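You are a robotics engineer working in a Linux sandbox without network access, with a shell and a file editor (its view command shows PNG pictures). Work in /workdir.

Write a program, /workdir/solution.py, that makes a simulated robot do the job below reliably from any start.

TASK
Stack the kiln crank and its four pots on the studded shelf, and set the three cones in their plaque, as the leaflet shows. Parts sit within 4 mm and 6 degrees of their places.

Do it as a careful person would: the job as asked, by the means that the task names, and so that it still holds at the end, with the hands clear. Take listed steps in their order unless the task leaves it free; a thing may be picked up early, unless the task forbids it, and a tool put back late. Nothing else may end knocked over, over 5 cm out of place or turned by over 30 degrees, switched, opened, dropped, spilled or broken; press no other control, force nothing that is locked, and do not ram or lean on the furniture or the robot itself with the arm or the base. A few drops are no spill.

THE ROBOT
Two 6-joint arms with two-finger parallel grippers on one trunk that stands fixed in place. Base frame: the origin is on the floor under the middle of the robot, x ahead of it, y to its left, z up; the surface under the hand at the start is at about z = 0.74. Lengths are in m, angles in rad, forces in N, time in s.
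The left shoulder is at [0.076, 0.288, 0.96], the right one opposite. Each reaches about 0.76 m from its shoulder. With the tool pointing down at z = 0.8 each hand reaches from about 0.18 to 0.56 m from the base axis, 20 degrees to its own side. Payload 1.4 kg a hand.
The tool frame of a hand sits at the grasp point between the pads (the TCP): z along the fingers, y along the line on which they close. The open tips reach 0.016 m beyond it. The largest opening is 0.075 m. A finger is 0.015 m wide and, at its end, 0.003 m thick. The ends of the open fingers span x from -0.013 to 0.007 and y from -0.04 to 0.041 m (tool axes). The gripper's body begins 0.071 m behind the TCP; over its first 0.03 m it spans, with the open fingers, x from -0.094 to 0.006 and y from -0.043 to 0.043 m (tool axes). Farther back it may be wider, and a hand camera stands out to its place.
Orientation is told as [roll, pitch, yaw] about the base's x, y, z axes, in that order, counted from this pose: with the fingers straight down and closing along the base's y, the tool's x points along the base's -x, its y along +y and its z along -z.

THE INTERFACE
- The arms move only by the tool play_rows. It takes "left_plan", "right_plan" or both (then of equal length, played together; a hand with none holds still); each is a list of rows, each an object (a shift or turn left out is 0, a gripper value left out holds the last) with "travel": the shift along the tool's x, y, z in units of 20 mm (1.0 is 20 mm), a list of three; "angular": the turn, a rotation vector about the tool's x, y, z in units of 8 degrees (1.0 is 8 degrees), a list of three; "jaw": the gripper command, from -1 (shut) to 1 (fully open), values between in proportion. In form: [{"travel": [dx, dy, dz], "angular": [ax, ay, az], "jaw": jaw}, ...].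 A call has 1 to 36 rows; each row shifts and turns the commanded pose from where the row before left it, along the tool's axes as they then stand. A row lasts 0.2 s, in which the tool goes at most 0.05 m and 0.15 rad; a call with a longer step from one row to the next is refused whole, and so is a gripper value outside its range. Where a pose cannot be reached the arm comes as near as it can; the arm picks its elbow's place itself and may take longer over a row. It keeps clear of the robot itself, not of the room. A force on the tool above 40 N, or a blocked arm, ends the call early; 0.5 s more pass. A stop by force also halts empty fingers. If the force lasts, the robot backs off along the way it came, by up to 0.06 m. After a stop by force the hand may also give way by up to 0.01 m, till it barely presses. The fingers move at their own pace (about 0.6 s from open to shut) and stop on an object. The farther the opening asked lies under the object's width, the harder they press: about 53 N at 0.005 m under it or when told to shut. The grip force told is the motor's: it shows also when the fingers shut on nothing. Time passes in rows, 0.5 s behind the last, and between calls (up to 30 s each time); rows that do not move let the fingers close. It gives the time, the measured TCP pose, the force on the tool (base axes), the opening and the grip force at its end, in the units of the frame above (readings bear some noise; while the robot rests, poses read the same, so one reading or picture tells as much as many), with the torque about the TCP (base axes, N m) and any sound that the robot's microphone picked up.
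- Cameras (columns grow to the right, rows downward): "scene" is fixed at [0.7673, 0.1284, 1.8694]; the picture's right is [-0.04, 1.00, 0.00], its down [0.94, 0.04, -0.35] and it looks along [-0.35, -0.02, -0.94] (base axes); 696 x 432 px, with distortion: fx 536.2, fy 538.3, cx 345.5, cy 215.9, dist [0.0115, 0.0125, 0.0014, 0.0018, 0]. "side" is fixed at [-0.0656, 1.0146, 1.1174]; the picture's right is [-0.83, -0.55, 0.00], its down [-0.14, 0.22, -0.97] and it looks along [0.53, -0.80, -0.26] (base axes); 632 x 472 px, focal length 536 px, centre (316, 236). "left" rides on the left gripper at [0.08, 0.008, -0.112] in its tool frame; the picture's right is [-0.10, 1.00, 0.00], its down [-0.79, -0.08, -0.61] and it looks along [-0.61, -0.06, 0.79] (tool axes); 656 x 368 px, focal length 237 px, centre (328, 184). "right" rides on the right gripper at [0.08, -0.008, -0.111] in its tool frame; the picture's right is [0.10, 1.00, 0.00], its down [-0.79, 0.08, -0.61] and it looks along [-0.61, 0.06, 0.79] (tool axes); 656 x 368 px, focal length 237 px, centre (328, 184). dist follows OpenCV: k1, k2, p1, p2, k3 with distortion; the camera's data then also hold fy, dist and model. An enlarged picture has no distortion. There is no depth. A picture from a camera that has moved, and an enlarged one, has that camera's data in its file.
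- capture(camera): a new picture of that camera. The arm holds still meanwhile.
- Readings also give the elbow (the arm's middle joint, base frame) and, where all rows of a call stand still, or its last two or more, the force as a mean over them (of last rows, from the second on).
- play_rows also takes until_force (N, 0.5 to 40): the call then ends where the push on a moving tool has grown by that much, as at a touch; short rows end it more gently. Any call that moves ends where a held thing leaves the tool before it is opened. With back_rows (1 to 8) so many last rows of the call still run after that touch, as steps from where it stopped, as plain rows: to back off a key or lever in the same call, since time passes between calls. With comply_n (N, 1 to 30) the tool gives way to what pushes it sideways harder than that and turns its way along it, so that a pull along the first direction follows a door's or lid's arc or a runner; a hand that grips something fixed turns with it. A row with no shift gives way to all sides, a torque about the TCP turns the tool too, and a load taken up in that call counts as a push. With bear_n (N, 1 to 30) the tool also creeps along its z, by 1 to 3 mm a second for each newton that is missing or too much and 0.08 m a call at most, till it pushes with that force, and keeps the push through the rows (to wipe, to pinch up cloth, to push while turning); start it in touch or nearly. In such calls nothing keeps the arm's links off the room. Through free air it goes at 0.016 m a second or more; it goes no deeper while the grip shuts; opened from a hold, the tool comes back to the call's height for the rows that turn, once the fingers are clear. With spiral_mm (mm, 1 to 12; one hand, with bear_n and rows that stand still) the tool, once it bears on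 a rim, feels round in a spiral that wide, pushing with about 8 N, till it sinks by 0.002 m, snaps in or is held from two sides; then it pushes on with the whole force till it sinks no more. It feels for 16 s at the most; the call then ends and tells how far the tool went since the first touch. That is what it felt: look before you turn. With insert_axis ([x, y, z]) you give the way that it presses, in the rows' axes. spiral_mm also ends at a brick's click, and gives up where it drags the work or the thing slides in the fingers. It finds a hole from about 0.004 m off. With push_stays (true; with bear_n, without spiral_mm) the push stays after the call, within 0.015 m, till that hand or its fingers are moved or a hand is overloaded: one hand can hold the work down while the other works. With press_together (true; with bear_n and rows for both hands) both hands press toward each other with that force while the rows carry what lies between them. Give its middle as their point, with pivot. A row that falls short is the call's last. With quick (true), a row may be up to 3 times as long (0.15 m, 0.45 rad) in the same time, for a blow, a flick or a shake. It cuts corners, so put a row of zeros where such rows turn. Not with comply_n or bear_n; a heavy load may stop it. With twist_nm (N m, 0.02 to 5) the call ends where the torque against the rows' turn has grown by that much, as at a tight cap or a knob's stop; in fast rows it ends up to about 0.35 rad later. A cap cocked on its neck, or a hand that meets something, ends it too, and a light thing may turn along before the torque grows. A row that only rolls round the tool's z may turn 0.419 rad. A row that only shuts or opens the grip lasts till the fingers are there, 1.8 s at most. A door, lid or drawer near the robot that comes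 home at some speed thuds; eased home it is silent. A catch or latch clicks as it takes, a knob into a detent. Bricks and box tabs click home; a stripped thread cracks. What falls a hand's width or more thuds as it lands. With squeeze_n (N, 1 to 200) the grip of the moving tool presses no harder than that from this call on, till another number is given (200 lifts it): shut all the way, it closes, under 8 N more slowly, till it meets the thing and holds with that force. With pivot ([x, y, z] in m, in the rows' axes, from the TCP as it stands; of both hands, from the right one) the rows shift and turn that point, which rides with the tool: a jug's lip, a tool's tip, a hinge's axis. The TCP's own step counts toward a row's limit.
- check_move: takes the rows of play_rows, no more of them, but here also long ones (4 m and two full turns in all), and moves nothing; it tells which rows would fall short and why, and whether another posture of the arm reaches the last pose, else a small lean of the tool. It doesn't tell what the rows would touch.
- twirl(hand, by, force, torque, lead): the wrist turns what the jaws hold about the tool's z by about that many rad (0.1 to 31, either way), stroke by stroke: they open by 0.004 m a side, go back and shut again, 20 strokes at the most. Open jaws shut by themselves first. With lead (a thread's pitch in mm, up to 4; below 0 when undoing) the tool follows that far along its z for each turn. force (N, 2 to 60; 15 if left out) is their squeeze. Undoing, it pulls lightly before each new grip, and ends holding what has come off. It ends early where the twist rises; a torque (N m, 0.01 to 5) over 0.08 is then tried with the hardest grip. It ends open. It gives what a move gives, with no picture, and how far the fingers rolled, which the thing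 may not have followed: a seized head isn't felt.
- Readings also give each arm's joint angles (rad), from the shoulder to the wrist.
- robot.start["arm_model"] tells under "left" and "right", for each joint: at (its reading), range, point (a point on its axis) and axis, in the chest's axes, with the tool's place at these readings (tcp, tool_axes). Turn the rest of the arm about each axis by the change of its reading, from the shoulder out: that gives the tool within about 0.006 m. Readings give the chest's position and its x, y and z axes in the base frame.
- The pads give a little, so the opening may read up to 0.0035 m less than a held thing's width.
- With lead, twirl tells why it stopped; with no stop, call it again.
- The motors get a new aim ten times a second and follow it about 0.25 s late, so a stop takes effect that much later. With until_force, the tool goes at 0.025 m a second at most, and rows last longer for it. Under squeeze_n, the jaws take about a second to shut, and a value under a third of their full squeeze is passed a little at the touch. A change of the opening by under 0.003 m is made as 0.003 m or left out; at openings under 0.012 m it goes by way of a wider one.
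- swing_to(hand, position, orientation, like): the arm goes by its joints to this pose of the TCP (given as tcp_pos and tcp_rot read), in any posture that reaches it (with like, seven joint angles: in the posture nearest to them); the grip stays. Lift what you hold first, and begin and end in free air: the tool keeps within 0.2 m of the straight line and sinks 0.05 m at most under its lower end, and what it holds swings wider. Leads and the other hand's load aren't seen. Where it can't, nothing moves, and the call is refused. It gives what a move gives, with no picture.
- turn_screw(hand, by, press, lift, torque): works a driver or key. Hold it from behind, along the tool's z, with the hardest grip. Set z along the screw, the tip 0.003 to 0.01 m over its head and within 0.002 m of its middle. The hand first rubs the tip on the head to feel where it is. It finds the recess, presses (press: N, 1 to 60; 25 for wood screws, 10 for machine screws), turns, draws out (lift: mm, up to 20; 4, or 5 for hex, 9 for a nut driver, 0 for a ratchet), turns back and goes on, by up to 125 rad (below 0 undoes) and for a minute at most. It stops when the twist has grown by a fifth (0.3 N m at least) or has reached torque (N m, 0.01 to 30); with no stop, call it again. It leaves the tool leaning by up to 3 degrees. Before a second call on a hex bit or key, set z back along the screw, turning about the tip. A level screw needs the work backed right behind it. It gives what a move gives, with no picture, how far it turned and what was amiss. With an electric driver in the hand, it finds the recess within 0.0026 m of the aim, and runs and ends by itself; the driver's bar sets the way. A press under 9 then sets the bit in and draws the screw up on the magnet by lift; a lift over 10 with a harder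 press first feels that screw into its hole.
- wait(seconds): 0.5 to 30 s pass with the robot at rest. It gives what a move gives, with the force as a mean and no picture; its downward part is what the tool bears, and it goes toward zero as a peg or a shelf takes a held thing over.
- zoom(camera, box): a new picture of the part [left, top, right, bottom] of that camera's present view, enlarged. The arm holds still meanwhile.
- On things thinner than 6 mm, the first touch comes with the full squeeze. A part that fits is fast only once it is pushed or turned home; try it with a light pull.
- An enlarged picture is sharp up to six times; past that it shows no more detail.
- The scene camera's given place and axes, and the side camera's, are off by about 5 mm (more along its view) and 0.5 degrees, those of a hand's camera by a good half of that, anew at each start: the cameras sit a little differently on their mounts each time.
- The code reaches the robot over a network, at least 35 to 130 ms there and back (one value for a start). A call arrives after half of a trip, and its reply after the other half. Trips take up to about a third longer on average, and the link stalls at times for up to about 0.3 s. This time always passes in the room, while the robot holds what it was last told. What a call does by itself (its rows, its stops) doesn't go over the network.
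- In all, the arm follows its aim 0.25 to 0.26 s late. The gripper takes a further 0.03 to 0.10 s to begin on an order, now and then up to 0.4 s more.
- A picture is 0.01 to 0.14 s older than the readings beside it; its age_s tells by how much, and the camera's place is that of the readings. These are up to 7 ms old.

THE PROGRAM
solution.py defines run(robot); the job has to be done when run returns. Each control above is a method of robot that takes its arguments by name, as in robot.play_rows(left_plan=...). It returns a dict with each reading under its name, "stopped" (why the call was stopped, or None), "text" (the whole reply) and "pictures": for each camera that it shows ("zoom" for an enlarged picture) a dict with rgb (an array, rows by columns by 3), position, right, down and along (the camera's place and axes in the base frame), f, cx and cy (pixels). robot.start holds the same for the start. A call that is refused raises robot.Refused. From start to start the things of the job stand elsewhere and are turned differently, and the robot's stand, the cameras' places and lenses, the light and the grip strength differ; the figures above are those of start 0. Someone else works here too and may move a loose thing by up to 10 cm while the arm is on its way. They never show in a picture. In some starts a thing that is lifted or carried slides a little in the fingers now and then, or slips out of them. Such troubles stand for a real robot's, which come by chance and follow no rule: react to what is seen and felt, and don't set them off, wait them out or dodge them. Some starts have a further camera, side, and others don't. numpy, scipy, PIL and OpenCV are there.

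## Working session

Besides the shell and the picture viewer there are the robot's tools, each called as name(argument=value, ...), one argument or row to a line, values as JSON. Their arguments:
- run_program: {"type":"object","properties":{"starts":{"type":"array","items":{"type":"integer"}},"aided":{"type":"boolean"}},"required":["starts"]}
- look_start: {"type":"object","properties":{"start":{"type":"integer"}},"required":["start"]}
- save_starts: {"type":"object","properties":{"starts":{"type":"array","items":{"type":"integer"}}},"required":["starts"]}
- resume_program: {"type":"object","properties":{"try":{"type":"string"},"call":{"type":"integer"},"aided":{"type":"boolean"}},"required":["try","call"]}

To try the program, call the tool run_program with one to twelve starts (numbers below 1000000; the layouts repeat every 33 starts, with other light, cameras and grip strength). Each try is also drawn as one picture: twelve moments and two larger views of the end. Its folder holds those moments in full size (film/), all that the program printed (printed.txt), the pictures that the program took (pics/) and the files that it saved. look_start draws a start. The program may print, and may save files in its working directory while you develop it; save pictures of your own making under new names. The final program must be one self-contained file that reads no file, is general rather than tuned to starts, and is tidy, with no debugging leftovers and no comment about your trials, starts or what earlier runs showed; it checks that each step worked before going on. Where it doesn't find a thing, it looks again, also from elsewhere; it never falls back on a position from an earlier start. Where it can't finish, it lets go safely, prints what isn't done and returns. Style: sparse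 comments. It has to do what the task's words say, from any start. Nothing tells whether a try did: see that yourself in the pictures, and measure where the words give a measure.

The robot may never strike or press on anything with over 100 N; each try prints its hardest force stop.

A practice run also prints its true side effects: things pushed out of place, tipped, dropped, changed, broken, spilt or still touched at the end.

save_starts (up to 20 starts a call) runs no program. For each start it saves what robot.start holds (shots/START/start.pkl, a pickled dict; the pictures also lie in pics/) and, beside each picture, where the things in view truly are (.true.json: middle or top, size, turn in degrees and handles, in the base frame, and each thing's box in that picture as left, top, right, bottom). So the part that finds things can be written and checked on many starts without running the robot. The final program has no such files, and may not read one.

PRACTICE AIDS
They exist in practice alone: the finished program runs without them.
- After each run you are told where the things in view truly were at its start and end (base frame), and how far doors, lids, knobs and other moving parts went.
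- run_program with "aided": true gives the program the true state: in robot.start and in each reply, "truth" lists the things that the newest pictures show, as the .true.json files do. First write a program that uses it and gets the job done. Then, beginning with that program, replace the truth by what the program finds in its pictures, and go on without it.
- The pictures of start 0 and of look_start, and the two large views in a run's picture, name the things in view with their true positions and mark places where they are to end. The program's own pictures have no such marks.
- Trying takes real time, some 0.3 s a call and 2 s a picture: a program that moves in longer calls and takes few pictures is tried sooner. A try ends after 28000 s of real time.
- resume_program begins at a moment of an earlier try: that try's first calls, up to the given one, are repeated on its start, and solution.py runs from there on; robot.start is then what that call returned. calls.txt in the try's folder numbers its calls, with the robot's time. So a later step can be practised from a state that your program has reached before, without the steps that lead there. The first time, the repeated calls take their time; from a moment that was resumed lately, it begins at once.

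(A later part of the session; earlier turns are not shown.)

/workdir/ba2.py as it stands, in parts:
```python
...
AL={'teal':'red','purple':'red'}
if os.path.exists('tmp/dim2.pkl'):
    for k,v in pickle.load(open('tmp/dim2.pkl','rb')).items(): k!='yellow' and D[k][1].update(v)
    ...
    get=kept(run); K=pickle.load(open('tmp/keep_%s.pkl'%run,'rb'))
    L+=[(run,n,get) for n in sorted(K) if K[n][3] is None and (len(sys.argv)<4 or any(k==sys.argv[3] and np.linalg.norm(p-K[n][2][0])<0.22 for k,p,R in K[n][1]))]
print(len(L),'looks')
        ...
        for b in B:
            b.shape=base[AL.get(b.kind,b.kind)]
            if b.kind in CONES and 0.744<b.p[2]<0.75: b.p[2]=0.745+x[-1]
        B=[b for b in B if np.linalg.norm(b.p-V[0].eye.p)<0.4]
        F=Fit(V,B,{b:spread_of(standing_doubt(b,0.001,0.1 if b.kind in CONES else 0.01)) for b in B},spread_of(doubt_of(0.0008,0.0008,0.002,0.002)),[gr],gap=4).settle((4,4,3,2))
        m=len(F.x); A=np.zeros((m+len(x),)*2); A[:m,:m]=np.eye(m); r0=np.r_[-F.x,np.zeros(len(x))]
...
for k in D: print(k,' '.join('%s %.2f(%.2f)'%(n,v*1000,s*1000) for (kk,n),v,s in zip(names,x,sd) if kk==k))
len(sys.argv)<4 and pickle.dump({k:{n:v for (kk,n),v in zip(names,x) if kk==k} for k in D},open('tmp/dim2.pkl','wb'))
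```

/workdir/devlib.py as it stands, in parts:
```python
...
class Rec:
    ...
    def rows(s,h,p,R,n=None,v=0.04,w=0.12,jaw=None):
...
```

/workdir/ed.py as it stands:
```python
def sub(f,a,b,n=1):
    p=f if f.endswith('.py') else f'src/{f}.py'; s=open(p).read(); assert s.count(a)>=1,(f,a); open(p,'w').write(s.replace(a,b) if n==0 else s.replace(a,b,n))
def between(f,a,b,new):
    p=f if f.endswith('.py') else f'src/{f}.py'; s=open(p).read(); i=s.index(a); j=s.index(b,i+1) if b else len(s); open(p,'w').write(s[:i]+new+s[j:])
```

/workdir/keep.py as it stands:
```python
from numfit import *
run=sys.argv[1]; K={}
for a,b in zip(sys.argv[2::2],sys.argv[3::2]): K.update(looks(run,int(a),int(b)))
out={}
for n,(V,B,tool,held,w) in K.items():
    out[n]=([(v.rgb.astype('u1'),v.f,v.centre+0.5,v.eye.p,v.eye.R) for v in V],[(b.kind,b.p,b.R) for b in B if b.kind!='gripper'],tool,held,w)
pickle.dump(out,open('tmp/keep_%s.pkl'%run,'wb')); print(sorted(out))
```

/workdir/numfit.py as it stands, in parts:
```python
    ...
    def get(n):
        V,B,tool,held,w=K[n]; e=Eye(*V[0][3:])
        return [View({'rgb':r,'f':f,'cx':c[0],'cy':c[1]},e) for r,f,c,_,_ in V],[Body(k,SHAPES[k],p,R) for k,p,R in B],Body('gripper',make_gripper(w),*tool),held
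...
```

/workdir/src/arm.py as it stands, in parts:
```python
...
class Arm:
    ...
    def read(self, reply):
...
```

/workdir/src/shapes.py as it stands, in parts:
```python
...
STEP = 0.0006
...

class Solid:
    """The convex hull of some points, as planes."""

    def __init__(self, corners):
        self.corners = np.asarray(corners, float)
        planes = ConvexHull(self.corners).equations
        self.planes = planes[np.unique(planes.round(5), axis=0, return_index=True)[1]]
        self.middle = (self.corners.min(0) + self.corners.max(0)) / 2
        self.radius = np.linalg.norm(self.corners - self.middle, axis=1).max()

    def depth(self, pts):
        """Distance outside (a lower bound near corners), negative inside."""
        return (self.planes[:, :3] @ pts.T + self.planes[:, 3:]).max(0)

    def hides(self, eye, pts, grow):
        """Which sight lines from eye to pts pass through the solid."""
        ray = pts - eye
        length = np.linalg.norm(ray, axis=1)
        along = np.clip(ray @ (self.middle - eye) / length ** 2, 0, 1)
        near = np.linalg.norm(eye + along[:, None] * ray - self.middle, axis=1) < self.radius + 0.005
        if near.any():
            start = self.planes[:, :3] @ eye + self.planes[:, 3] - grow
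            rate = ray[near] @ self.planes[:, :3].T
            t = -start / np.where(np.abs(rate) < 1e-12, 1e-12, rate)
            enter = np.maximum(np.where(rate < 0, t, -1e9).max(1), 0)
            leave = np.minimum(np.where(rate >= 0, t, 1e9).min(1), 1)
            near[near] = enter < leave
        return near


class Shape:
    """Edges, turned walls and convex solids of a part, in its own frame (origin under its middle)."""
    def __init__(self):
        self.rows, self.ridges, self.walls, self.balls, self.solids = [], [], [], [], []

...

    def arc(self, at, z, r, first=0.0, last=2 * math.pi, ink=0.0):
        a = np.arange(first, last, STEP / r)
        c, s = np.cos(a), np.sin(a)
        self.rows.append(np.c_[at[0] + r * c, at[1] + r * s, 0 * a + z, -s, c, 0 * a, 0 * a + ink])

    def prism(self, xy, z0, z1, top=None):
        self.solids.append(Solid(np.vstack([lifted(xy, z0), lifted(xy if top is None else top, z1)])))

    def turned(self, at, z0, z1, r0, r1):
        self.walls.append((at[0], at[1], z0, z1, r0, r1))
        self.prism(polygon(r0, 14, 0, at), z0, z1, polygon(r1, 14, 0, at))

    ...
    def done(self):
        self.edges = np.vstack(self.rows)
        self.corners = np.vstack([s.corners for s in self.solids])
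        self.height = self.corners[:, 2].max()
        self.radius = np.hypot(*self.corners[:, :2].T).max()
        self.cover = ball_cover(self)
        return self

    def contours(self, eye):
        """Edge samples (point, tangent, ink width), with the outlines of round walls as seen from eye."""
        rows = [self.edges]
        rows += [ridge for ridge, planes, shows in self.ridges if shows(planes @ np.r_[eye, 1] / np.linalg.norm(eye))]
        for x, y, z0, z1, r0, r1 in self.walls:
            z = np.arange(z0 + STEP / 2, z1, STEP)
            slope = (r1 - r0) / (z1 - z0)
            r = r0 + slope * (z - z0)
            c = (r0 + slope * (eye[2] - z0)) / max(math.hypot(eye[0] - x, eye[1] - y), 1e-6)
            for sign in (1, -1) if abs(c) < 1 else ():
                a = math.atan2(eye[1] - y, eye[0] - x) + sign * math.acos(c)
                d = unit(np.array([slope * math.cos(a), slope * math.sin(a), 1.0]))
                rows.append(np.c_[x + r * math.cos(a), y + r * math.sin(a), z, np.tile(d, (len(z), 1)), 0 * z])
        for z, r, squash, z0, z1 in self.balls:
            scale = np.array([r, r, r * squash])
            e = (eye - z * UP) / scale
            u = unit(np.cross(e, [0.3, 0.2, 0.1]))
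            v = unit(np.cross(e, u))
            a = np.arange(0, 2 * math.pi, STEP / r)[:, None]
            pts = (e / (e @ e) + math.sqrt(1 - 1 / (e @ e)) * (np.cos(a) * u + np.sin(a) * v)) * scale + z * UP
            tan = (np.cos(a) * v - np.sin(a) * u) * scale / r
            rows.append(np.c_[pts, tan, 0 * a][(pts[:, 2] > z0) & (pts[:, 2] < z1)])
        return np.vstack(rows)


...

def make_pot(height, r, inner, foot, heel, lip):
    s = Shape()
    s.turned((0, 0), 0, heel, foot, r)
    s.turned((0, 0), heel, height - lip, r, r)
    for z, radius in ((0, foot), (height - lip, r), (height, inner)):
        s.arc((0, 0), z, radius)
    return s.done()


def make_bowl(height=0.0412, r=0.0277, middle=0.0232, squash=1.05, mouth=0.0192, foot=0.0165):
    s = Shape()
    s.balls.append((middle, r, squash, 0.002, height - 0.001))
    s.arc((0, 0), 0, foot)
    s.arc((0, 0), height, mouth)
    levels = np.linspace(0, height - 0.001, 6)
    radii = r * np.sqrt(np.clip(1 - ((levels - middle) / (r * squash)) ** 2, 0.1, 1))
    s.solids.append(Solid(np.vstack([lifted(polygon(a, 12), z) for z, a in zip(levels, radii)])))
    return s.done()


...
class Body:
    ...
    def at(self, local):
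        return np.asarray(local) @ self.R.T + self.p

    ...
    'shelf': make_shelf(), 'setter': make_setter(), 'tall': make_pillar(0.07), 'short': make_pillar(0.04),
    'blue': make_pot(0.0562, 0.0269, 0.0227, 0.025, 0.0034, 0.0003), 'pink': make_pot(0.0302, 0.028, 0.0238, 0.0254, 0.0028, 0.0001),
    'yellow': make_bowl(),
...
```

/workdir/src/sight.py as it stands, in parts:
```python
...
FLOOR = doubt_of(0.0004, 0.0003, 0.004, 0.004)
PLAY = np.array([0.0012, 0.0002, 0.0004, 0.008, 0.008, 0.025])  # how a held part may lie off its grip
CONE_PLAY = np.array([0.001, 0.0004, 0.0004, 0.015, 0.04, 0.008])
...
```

```bash
cd /workdir && python - <<'E'
from ed import *
sub('sight','PLAY = np.array([0.0012, 0.0002,','PLAY = np.array([0.0012, 0.0006,')
sub('shapes','self.rows, self.ridges, self.walls, self.balls, self.solids = [], [], [], [], []','self.rows, self.ridges, self.rims, self.walls, self.balls, self.solids = [], [], [], [], [], []')
between('shapes','    def arc(self','    def prism(','''    def arc(self, *args, **options):
        self.rows.append(arc_rows(*args, **options))

''')
sub('shapes','class Solid:','''def arc_rows(at, z, r, first=0.0, last=2 * math.pi, ink=0.0):
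    a = np.arange(first, last, STEP / r)
    c, s = np.cos(a), np.sin(a)
    return np.c_[at[0] + r * c, at[1] + r * s, 0 * a + z, -s, c, 0 * a, 0 * a + ink]


class Solid:''')
sub('shapes','        for x, y, z0, z1, r0, r1 in self.walls:','''        for inner, outer, z, crest in self.rims:
            for k, r in enumerate(np.linspace(inner, outer, 3)):
                ring = arc_rows((0, 0), z + crest * (k == 1), r)
                tip = (ring[:, :2] @ eye[:2] / r - r) * 2 * crest / (outer - inner)
                bevels = [eye[2] - z + sign * tip > 0.08 * np.linalg.norm(eye) for sign in (-1, 1)]
                rows.append(ring[bevels[0] != bevels[1] if k == 1 else bevels[k // 2]])
        for x, y, z0, z1, r0, r1 in self.walls:''')
between('shapes','def make_pot(','def make_bowl(','''def make_pot(height, r, inner, foot, heel, crest):
    s = Shape()
    s.turned((0, 0), 0, heel, foot, r)
    s.turned((0, 0), heel, height, r, r)
    s.arc((0, 0), 0, foot)
    s.rims.append((inner, r, height, crest))
    return s.done()


''')
sub('shapes','0.025, 0.0034, 0.0003)','0.025, 0.0034, 0.001)'); sub('shapes','0.0254, 0.0028, 0.0001)','0.0254, 0.0028, 0.001)')
s=open('ba2.py').read(); i=s.index('D={'); j=s.index('AL={')
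s=s[:i]+"""D={'blue':(make_pot,dict(height=.056,r=.0269,inner=.0227,foot=.025,heel=.0034,crest=.001)),
 'pink':(make_pot,dict(height=.0301,r=.028,inner=.0238,foot=.0254,heel=.0028,crest=.001)),
 'green':(make_pot,dict(height=.0301,r=.028,inner=.0238,foot=.0254,heel=.0028,crest=.001)),
 'yellow':(make_bowl,dict(height=0.0412, r=0.0277, middle=0.0232, squash=1.05, mouth=0.0192, foot=0.0165)),
 'red':(make_cone,dict(height=.06,foot=.00866,tip=.00375))}
"""+s[j:]
s=s.replace("if os.path.exists('tmp/dim2.pkl'):","if 0:").replace("b.shape=base[AL.get(b.kind,b.kind)]","b.shape=base.get(AL.get(b.kind,b.kind),b.shape)").replace("if K[n][3] is None and (len","if (K[n][3] is None or K[n][1][K[n][3]][0] not in POTS+CONES) and (len").replace("B=[b for b in B if np.linalg.norm(b.p-V[0].eye.p)<0.4]","HB=[B[h]] if h is not None else []; B=[b for b in B if np.linalg.norm(b.p-V[0].eye.p)<0.4 and b not in HB]").replace("[gr],gap=4","[gr]+HB,gap=4").replace("len(sys.argv)<4 and pickle.dump","0 and pickle.dump")
open('ba3.py','w').write(s)
E
(python keep.py 015_start3 29 110 210 300 385 420 450 500 607 700 &  python keep.py 015_start2 28 80 190 250 364 420 545 575; wait) | cut -c1-50; timeout 400 python ba3.py 015_start3,015_start2 3
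```

```text
[31, 35, 40, 43, 46, 197, 201, 207, 371, 376, 382,
[32, 36, 42, 45, 48, 214, 218, 224, 227, 230, 242,
51 looks
{'rack': 0.91, 'pink': 0.72, 'green': 0.7, 'yellow': 0.71, 'blue': 0.68, 'tall': 0.91, 'short': 0.83, 'red': 0.93, 'teal': 0.94, 'purple': 0.95, 'shelf': 0.86, 'setter': 0.74, 'plaque': 0.94}
{'rack': 0.9, 'pink': 0.82, 'green': 0.8, 'yellow': 0.77, 'blue': 0.71, 'tall': 0.91, 'short': 0.83, 'red': 0.95, 'teal': 0.92, 'purple': 0.94, 'shelf': 0.86, 'setter': 0.74, 'plaque': 0.94}
{'rack': 0.9, 'pink': 0.82, 'green': 0.8, 'yellow': 0.79, 'blue': 0.72, 'tall': 0.91, 'short': 0.82, 'red': 0.94, 'teal': 0.92, 'purple': 0.95, 'shelf': 0.86, 'setter': 0.74, 'plaque': 0.94}
blue height 56.14(0.06) r 26.95(0.03) inner 22.84(0.07) foot 25.48(0.09) heel 3.26(0.29) crest 1.39(0.03)
pink height 30.11(0.05) r 28.15(0.03) inner 24.00(0.03) foot 25.61(0.09) heel 2.43(0.58) crest 1.51(0.01)
green height 30.13(0.04) r 28.07(0.03) inner 23.91(0.03) foot 25.43(0.09) heel 2.40(0.30) crest 1.49(0.01)
yellow height 41.78(0.03) r 27.94(0.03) middle 23.37(0.03) squash 1044.47(2.26) mouth 20.39(0.09) foot 16.25(0.12)
red height 60.10(0.71) foot 8.37(0.09) tip 3.64(0.05) z 0.09(0.71)
```

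```bash
cd /workdir && ls && wc -l src/*.py dev.py && cat mk.sh
```

```text
__pycache__
acc.py
ba.py
ba2.py
ba3.py
bak
cal1.py
cal2.py
cal3.py
cal4.py
cal5.py
calls.py
col.py
col2.py
col3.py
cone1.py
crop.py
dbg1.py
det1.py
dev.py
devlib.py
ed.py
exp1.py
exp2.py
exp3.py
exp4.py
fing.py
fing2.py
fit8.py
fit8b.py
furn.py
furn2.py
furn3.py
furn4.py
grip0.py
inhand.py
inhand2.py
keep.py
lag1.py
lag2.py
lag3.py
lay.py
mapdraw.py
maps.py
meas0.py
mk.sh
montage.py
mos.py
numfit.py
offline1.py
ortho0.py
out.txt
over.py
pics
pics.py
plantest.py
prior.py
runs
shots
sm.sh
solution.py
src
start0
state.py
stitch.py
surv.py
t.py
tmp
truth.py
viz.py
y1.py
y2.py
   276 src/arm.py
   140 src/find.py
   391 src/job.py
   117 src/kin.py
   173 src/plan.py
   111 src/room.py
   302 src/shapes.py
   273 src/sight.py
   321 src/vision.py
   146 dev.py
  2250 total
#!/bin/bash
# mk.sh [RUN CALL]: dev stub
if [ -n "$1" ]; then R=",resume=('$1',$2)"; fi
printf "import sys; sys.path.insert(0,'/workdir')\nimport dev\ndef run(robot): dev.main(robot$R)\n" > /workdir/solution.py
```

```bash
cd /workdir && cat src/job.py
```

```text
from sight import *
from contextlib import suppress

GUIDES = {'tall': 0.0082, 'short': 0.0084, 'setter': PEG, **dict.fromkeys(CONES, 0.0159 - SOCKET)}
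LEVELS = (('blue', 'tall', 0.07), ('pink', 'short', 0.04), ('green', 'short', 0.04))
PLAQUE_AT = (0, -0.1025, SHELF_TOP)


def sits(body, goal, slack):
    """Whether a body stands in a place."""
    off = body.p - goal.p
    turn = wrap(body.yaw - goal.yaw, PERIODS[body.kind]) if body.kind in PERIODS else 0
    return math.hypot(*off[:2]) < slack and abs(off[2]) < 0.002 and body.lean < 0.08 and abs(turn) < 25 * slack


def leaflet(room, skip):
    """The leaflet's places up to its first unfinished step, each with the part that fills it or None."""
    shelf, steps = room.one('shelf'), []
    if shelf is None:
        return [(Body('shelf', SHAPES['shelf'], TABLE * UP), None)]

    def slack(body):
        over = [b for b in room.bodies if b not in skip and b.p[2] > body.p[2] + 0.003]
        return 0.01 if any(math.dist(b.p[:2], body.p[:2]) < 0.035 for b in over) else body.slack

    def step(kind, places, R):
        goals = [Body(kind, SHAPES[kind], p, R) for p in places]
        parts = [next((b for b in room.all(kind) if b not in skip and sits(b, g, slack(b))), None) for g in goals]
        steps.extend(zip(goals, parts))
        return all(parts) and parts

    studs = sorted(STUDS, key=lambda s: -shelf.at(s)[0])
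    z, hub, pegs = SHELF_TOP, shelf.p, shelf.at(studs)
    for pot, pillar, height in LEVELS:
        if not step(pot, [toward((hub + shelf.p) / 2, shelf.at(z * UP), 0)], shelf.R):
            return steps
        pillars = step(pillar, [toward(p, shelf.at(s + z * UP), 0.0004) for p, s in zip(pegs, studs)], shelf.R)
        if not pillars:
            return steps
        z, pegs = z + height, np.array([b.at(height * UP) for b in pillars])
        turn = sum(np.cross(s, shelf.local(p))[2] for p, s in zip(pegs, studs)) / (3 * RING ** 2)
        setter = step('setter', [toward(pegs.mean(0), shelf.at(z * UP), 0)], shelf.R @ rz(turn))
        if not setter:
            return steps
        z, hub = z + PLATE, setter[0].p
    if step('yellow', [toward((hub + shelf.p) / 2, shelf.at(z * UP), 0)], shelf.R):
        for plaque in step('plaque', [shelf.at(PLAQUE_AT)], shelf.R) or ():
            for kind, at in zip(CONES, SOCKETS['plaque']):
                step(kind, [plaque.at(at)], plaque.R)
    return steps


class Job:
    def __init__(self, robot):
        self.sight = Sight(robot)
        self.room = self.sight.room
        self.arms = [Arm(robot, hand) for hand in SIDE]
        self.robot, self.busy, self.move = robot, self.arms[0], None
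        self.rests, self.shunned, self.placed = {}, [], []

    def other(self, arm):
        return self.arms[arm is self.arms[0]]

    def park(self, arm):
        """Takes an arm aside, out of the scene camera's way."""
        if arm not in self.rests:
            eye = self.sight.eye.p
            rays = lifted(spots_in(self.room.area, 0.03), TABLE) - eye
            rays /= np.linalg.norm(rays, axis=1)[:, None]

            def shade(q):
                balls = arm.balls(q[None], OPEN)[1][0, 2 * len(PADS) - 3:]
                off = balls[:, :3] - eye
                near = (off ** 2).sum(1) - (rays @ off.T) ** 2 < (balls[:, 3] + 0.015) ** 2
                return near.any(1).mean() + 0.015 * np.linalg.norm(q - arm.q) + 0.1 * arm.pose(q)[0][0]

            self.rests[arm] = sorted((q for q in arm.havens() if q[0] * SIDE[arm.hand] > 0.3), key=shade)
        for q in self.rests[arm]:
            if np.abs(q - arm.q).max() < 0.06:
                return
            clear = self.room.sweep_gaps(arm, [q], arm.width, None)[1][0] > 0.019
            path = clear and self.room.route(arm, q, self.other(arm), arm.width)
            if path:
                return arm.follow(path)
        raise Trouble(f'the {arm.hand} arm has no way out')

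    def go(self, arm, q, width=None):
        """Brings an arm to a posture, and its empty fingers to an opening."""
        self.park(self.other(arm))
        self.busy = arm
        if width is not None and width < arm.width - 0.002:
            arm.grip(width)
        path = self.room.route(arm, q, self.other(arm), arm.width)
        if path is None:
            raise Trouble(f'the {arm.hand} arm has no free way')
        arm.follow(path)
        if width is not None and width > arm.width + 0.002:
            arm.grip(width)

    def peer(self, arm, spots, weights):
        """Looks at points from a good place; returns the fit and how well each point was seen."""
        for q, seen in self.sight.vantages(arm, spots, weights)[:6]:
            self.park(self.other(arm))
            path = self.room.route(arm, q, self.other(arm), arm.width)
            if path:
                self.busy = arm
                arm.follow(path)
                return self.sight.look(arm), seen
        return None, np.zeros(len(spots))

    def begin(self):
        """Maps the table and lets each arm find itself in that map."""
        sight, room = self.sight, self.room
        for arm in self.arms[::-1]:
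            self.park(arm)
        sight.survey()
        spots = lifted(spots_in(room.area, 0.03), TABLE + 0.02)
        unseen = np.ones(len(spots))
        for arm in self.arms:
            sight.find_mount(arm)
            good = 0
            for _ in range(7):
                known = np.exp(-(cdist(spots, [b.p for b in room.bodies] + [[9, 9, 9]]) / 0.06) ** 2).sum(1)
                fit, seen = self.peer(arm, spots, unseen * (0.3 + np.minimum(known, 2)))
                unseen *= 1 - (0.8 if fit else 0.4) * seen
                if fit:
                    sight.scan(fit.views[0], list(sight.missing()), blockers=fit.riders)
                    good += 1
                if good == 3:
                    break
            else:
                raise Trouble(f'the {arm.hand} camera shows nothing known')
        room.furnish(room.corner, np.mean([arm.x[PART['base']][:3] for arm in self.arms], 0))

    def review(self):
        """Looks for what is missing, and for what is not where it was."""
        sight, room = self.sight, self.room
        spots = lifted(spots_in(room.area, 0.025), TABLE + 0.02)
        unseen = np.ones(len(spots))
        for attempt in range(12):
            if not sight.suspects and not sight.missing():
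                sight.lost = []
                return
            suspects = list(sight.suspects)
            if attempt == 0:
                fit = sight.look(self.busy)
            elif attempt == 1:
                for arm in (self.busy, self.other(self.busy)):
                    self.park(arm)
                fit = sight.overview()
            else:
                hints = [b.p + 0.02 * UP for b in suspects]
                pts = np.vstack([spots] + hints)
                near = np.exp(-(cdist(spots, hints + sight.lost + [[9, 9, 9]]) / 0.12) ** 2).sum(1)
                weights = np.r_[unseen * (0.05 + near), [40] * len(hints)]
                arm = max((a for a in self.arms if a.held is None),
                          key=lambda a: weights @ np.exp(-(cdist(pts, [arm_root(a.hand)])[:, 0] / 0.4) ** 2))
                fit, seen = self.peer(arm, pts, weights)
                unseen *= 1 - 0.8 * seen[:len(spots)]
            if fit:
                for body in suspects:
                    share, count = fit.support([body])
                    if body in sight.suspects and count > 15 and share < 0.4:
                        sight.lose(body)
                sight.scan(fit.views[0], list(sight.missing()), blockers=fit.riders)
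                sight.scan_fallen(fit.views[0], fit.riders)

    def check(self, arm, focus, target=None):
        """A close look that has to agree with the map."""
        fit = self.sight.look(arm, focus, target) or self.sight.look(arm, focus, target)
        if fit is None:
            raise Trouble(f'the {arm.hand} camera does not show what was expected')
        for body in self.sight.suspects:
            if np.linalg.norm(body.p - arm.tool()[0]) < 0.1 + body.shape.radius:
                raise Trouble(f'the {body.kind} is not where it was')
        return fit

    def pick(self, move):
        take, body, planned = move.take, move.body, move.body.copy()
        arm, grasp, up = take.arm, take.grasp, rise_for(body) * UP
        p, R = take.tool_at(body)
        self.go(arm, arm.joints(p + up, R), grasp.openings[0])

        def sight_on():
            body.doubt = standing_doubt(body, 0.002, 0.03)
            self.check(arm, [body], body)
            if np.linalg.norm(body.p - planned.p) > 0.005 or np.linalg.norm(log(body.R @ planned.R.T)) > 0.2:
                raise Trouble(f'the {body.kind} has shifted')
            return take.tool_at(body)

        p, R = sight_on()
        arm.shift(p + 0.7 * up, R)
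        arm.settle(p + 0.7 * up, R, 0.002, 0.005)
        arm.shift(p + 0.005 * UP, R)
        p, R = sight_on()
        arm.settle(p, R, 0.0012, 0.0012)
        arm.grip(0, grasp.squeeze)
        if abs(arm.width - grasp.width + 0.001) > 0.004:
            found = arm.width
            arm.grip(grasp.openings[0])
            raise Trouble(f'the fingers closed to {found:.3f} m on the {body.kind}')
        arm.hold(body)
        arm.centre(rz(take.spin) @ grasp.point, rz(take.spin) @ grasp.poses[1][1][:, 1])
        arm.shift(arm.tool()[0] + up, R, gain=1)
        self.check(arm, [body])

    def place(self, give, seat):
        arm, body, load = give.arm, give.arm.held, give.arm.load
        guide, aside = GUIDES.get(body.kind, 0.0) * (seat().p[2] > TABLE + 0.001), np.zeros(3)

        def over(height):
            goal = seat()
            return arm.tool_for(goal.p + height * UP + aside, goal.R @ rz(give.spin))

        def sight_on():
            self.check(arm, [body, seat()])
            if np.linalg.norm(arm.load[0] - load[0]) > 0.005 or np.linalg.norm(log(arm.load[1] @ load[1].T)) > 0.1:
                raise Trouble(f'the {body.kind} has slid in the fingers')

        def lower(attempt):
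            if guide:
                arm.shift(*over(guide - 0.004), pace=0.15, gain=0)
                if body.p[2] - seat().p[2] > guide - 0.0018 and (attempt < 3 or body.kind in CONES):
                    return False
            arm.shift(*over(0.0), pace=0.15, gain=0)
            arm.droop = arm.bare_droop
            arm.shift(*over(-0.002), pace=0.15, gain=0)
            off = body.p - seat().p
            high = 0.005 if guide and body.kind in CONES else 0.002
            return off[2] < high and (guide or math.hypot(*off[:2]) < 0.0015 + 0.0004 * attempt)

        self.go(arm, arm.joints(*over(RISE)))
        sight_on()
        for attempt, beyond in enumerate((0, -0.0022, 0.0022, 0, -0.0038, 0.0038)):
            aside = unit((body.p - arm.eye().p) * [1, 1, 0]) * beyond * (guide > 0)
            arm.shift(*over(guide + 0.009))
            sight_on()
            arm.settle(*over(guide + 0.003), 0.0007 if body.kind in CONES else 0.001, 0.0015, arm.load[0])
            loaded = arm.droop
            if lower(attempt):
                break
            arm.droop = loaded
        else:
            raise Trouble(f'the {body.kind} does not go home')
        goal = seat()
        arm.grip(give.grasp.openings[1])
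        arm.held = None
        body.p[2], body.R = goal.p[2], rz(body.yaw)
        body.doubt = standing_doubt(body, 0.0015, 0.02)
        self.placed.append(body)
        body.slack = 0.005 if guide else min(0.002 + 0.0004 * self.placed.count(body), 0.0035)
        p, R = arm.tool()
        arm.shift(p + RISE * UP, R)
        self.check(arm, [body], body)

    def steps(self):
        return leaflet(self.room, [a.held for a in self.arms])

    def deliver(self, arm, index):
        """Sets the held part in its place in the leaflet, or else on the table to be taken anew."""
        body, move, goal = arm.held, self.move, self.steps()[index][0]
        grasp = move.take.grasp.as_held(arm.load)

        def seat():
            now = self.steps()
            if len(now) <= index:
                raise Trouble('the stack has come apart')
            return now[index][0]

        def options():
            if move.goal.p[2] > TABLE + 0.001 and goal.kind == body.kind and move.setbacks < 3:
                yield seat
            for spot in free_spots(self.room, body, lambda spots: 3 * np.linalg.norm(spots - near, axis=1)):
                yield lambda: spot

        near = move.goal.p if move.goal.p[2] < TABLE + 0.001 else move.origin
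        for option in options():
            for give in stances(self.room, arm, option(), [grasp], RISE, [body], True, 0.0).values():
                return self.place(give, option)
        raise Trouble(f'there is no place for the {body.kind}')

    def advance(self):
        """Takes or sets one part toward the leaflet's next open place; returns False when there is none."""
        if self.room.one('shelf') is None:
            raise Trouble('the shelf was not found')
        steps = self.steps()
        index = next((k for k, (_, part) in enumerate(steps) if part is None), None)
        if index is None:
            return False
        for arm in self.arms:
            if arm.held is not None:
                self.deliver(arm, index)
                return True
        goal, seated = steps[index][0], [part for _, part in steps if part is not None]
        for part in seated:
            part.slack = max(part.slack, 0.0035)
        bodies = [b for b in self.room.all(goal.kind) if b not in seated]
        if not bodies:
            raise Trouble(f'no {goal.kind} was found')
        self.move = plan_move(self.room, self.arms, bodies, goal, self.shunned)
        if self.move is None:
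            raise Trouble(f'no arm can bring the {goal.kind} to its place')
        self.pick(self.move)
        return True

    def recover(self):
        """After a setback: finds out what the hands hold, and lifts the busy one clear."""
        reply = self.robot.wait(seconds=1.5)
        for arm in self.arms:
            arm.read(reply)
            if arm.held is not None and arm.width < EMPTY:
                self.sight.lose(arm.held)
                arm.held, arm.droop = None, arm.bare_droop
        if self.move is not None:
            self.move.setbacks += 1
            self.shunned = self.shunned[-3:] + [(self.move.body, self.move.take)]
        arm = self.busy
        p, R = arm.tool()
        for height in (0.08, 0.06, 0.04, 0.025) if p[2] < TABLE + 0.26 else ():
            path = arm.rough_joints(p + np.linspace(0, height, 7)[:, None] * UP, R)
            if within(path, 0.02).all():
                gaps = self.room.sweep_gaps(arm, path, arm.width, self.other(arm))[1]
                if gaps.min() > min(gaps[0] - 0.002, 0.002):
                    return arm.shift(p + height * UP, R)

    def confirm(self):
        """A last look from above, with the hands clear."""
        for arm in (self.busy, self.other(self.busy)):
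            self.park(arm)
        self.sight.overview()
        self.review()
        return self.unfinished() is None

    def unfinished(self):
        """The kind of the first part that is not in its place."""
        return next((goal.kind for goal, part in self.steps() if part is None), None)

    def work(self):
        """Goes on till the job is done, or till setbacks pile up with no headway."""
        begun, troubled, setbacks, furthest = False, False, 0, 0
        for _ in range(160):
            try:
                if troubled:
                    troubled = False
                    self.recover()
                if not begun:
                    self.begin()
                    begun = True
                self.review()
                if not self.advance() and self.confirm():
                    return
                seated = sum(part is not None for _, part in self.steps())
                setbacks, furthest = setbacks * (seated <= furthest), max(furthest, seated)
            except Trouble as trouble:
                print('Setback:', trouble)
                troubled, setbacks = True, setbacks + 1
                if setbacks > 10:
                    return

    def let_go(self, arm):
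        """Leaves what a hand still holds on the nearest clear spot, or else on whatever lies below."""
        body = arm.held
        grasp = self.move.take.grasp.as_held(arm.load)
        for spot in free_spots(self.room, body, lambda spots: np.linalg.norm(spots - body.p, axis=1)):
            for give in stances(self.room, arm, spot, [grasp], RISE, [body], True, 0.0).values():
                with suppress(Trouble):
                    self.place(give, lambda: spot)
                if arm.held is None:
                    return
        with suppress(Trouble):
            p, R = arm.tool()
            arm.shift(p - (body.at(body.shape.corners)[:, 2].min() - TABLE) * UP, R, pace=0.15, until_force=6)
        arm.grip(grasp.openings[0])
        arm.held = None

    def finish(self):
        """Empties the hands and takes them clear."""
        for arm in (self.busy, self.other(self.busy)):
            with suppress(Trouble):
                if arm.held is not None:
                    self.let_go(arm)
            with suppress(Trouble):
                self.park(arm)


def run(robot):
    job = Job(robot)
    job.work()
    job.finish()
    kind = job.unfinished()
    print(f'Not done: the {kind} part is not in its place, nor what follows it in the leaflet.' if kind else 'Done.')
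```

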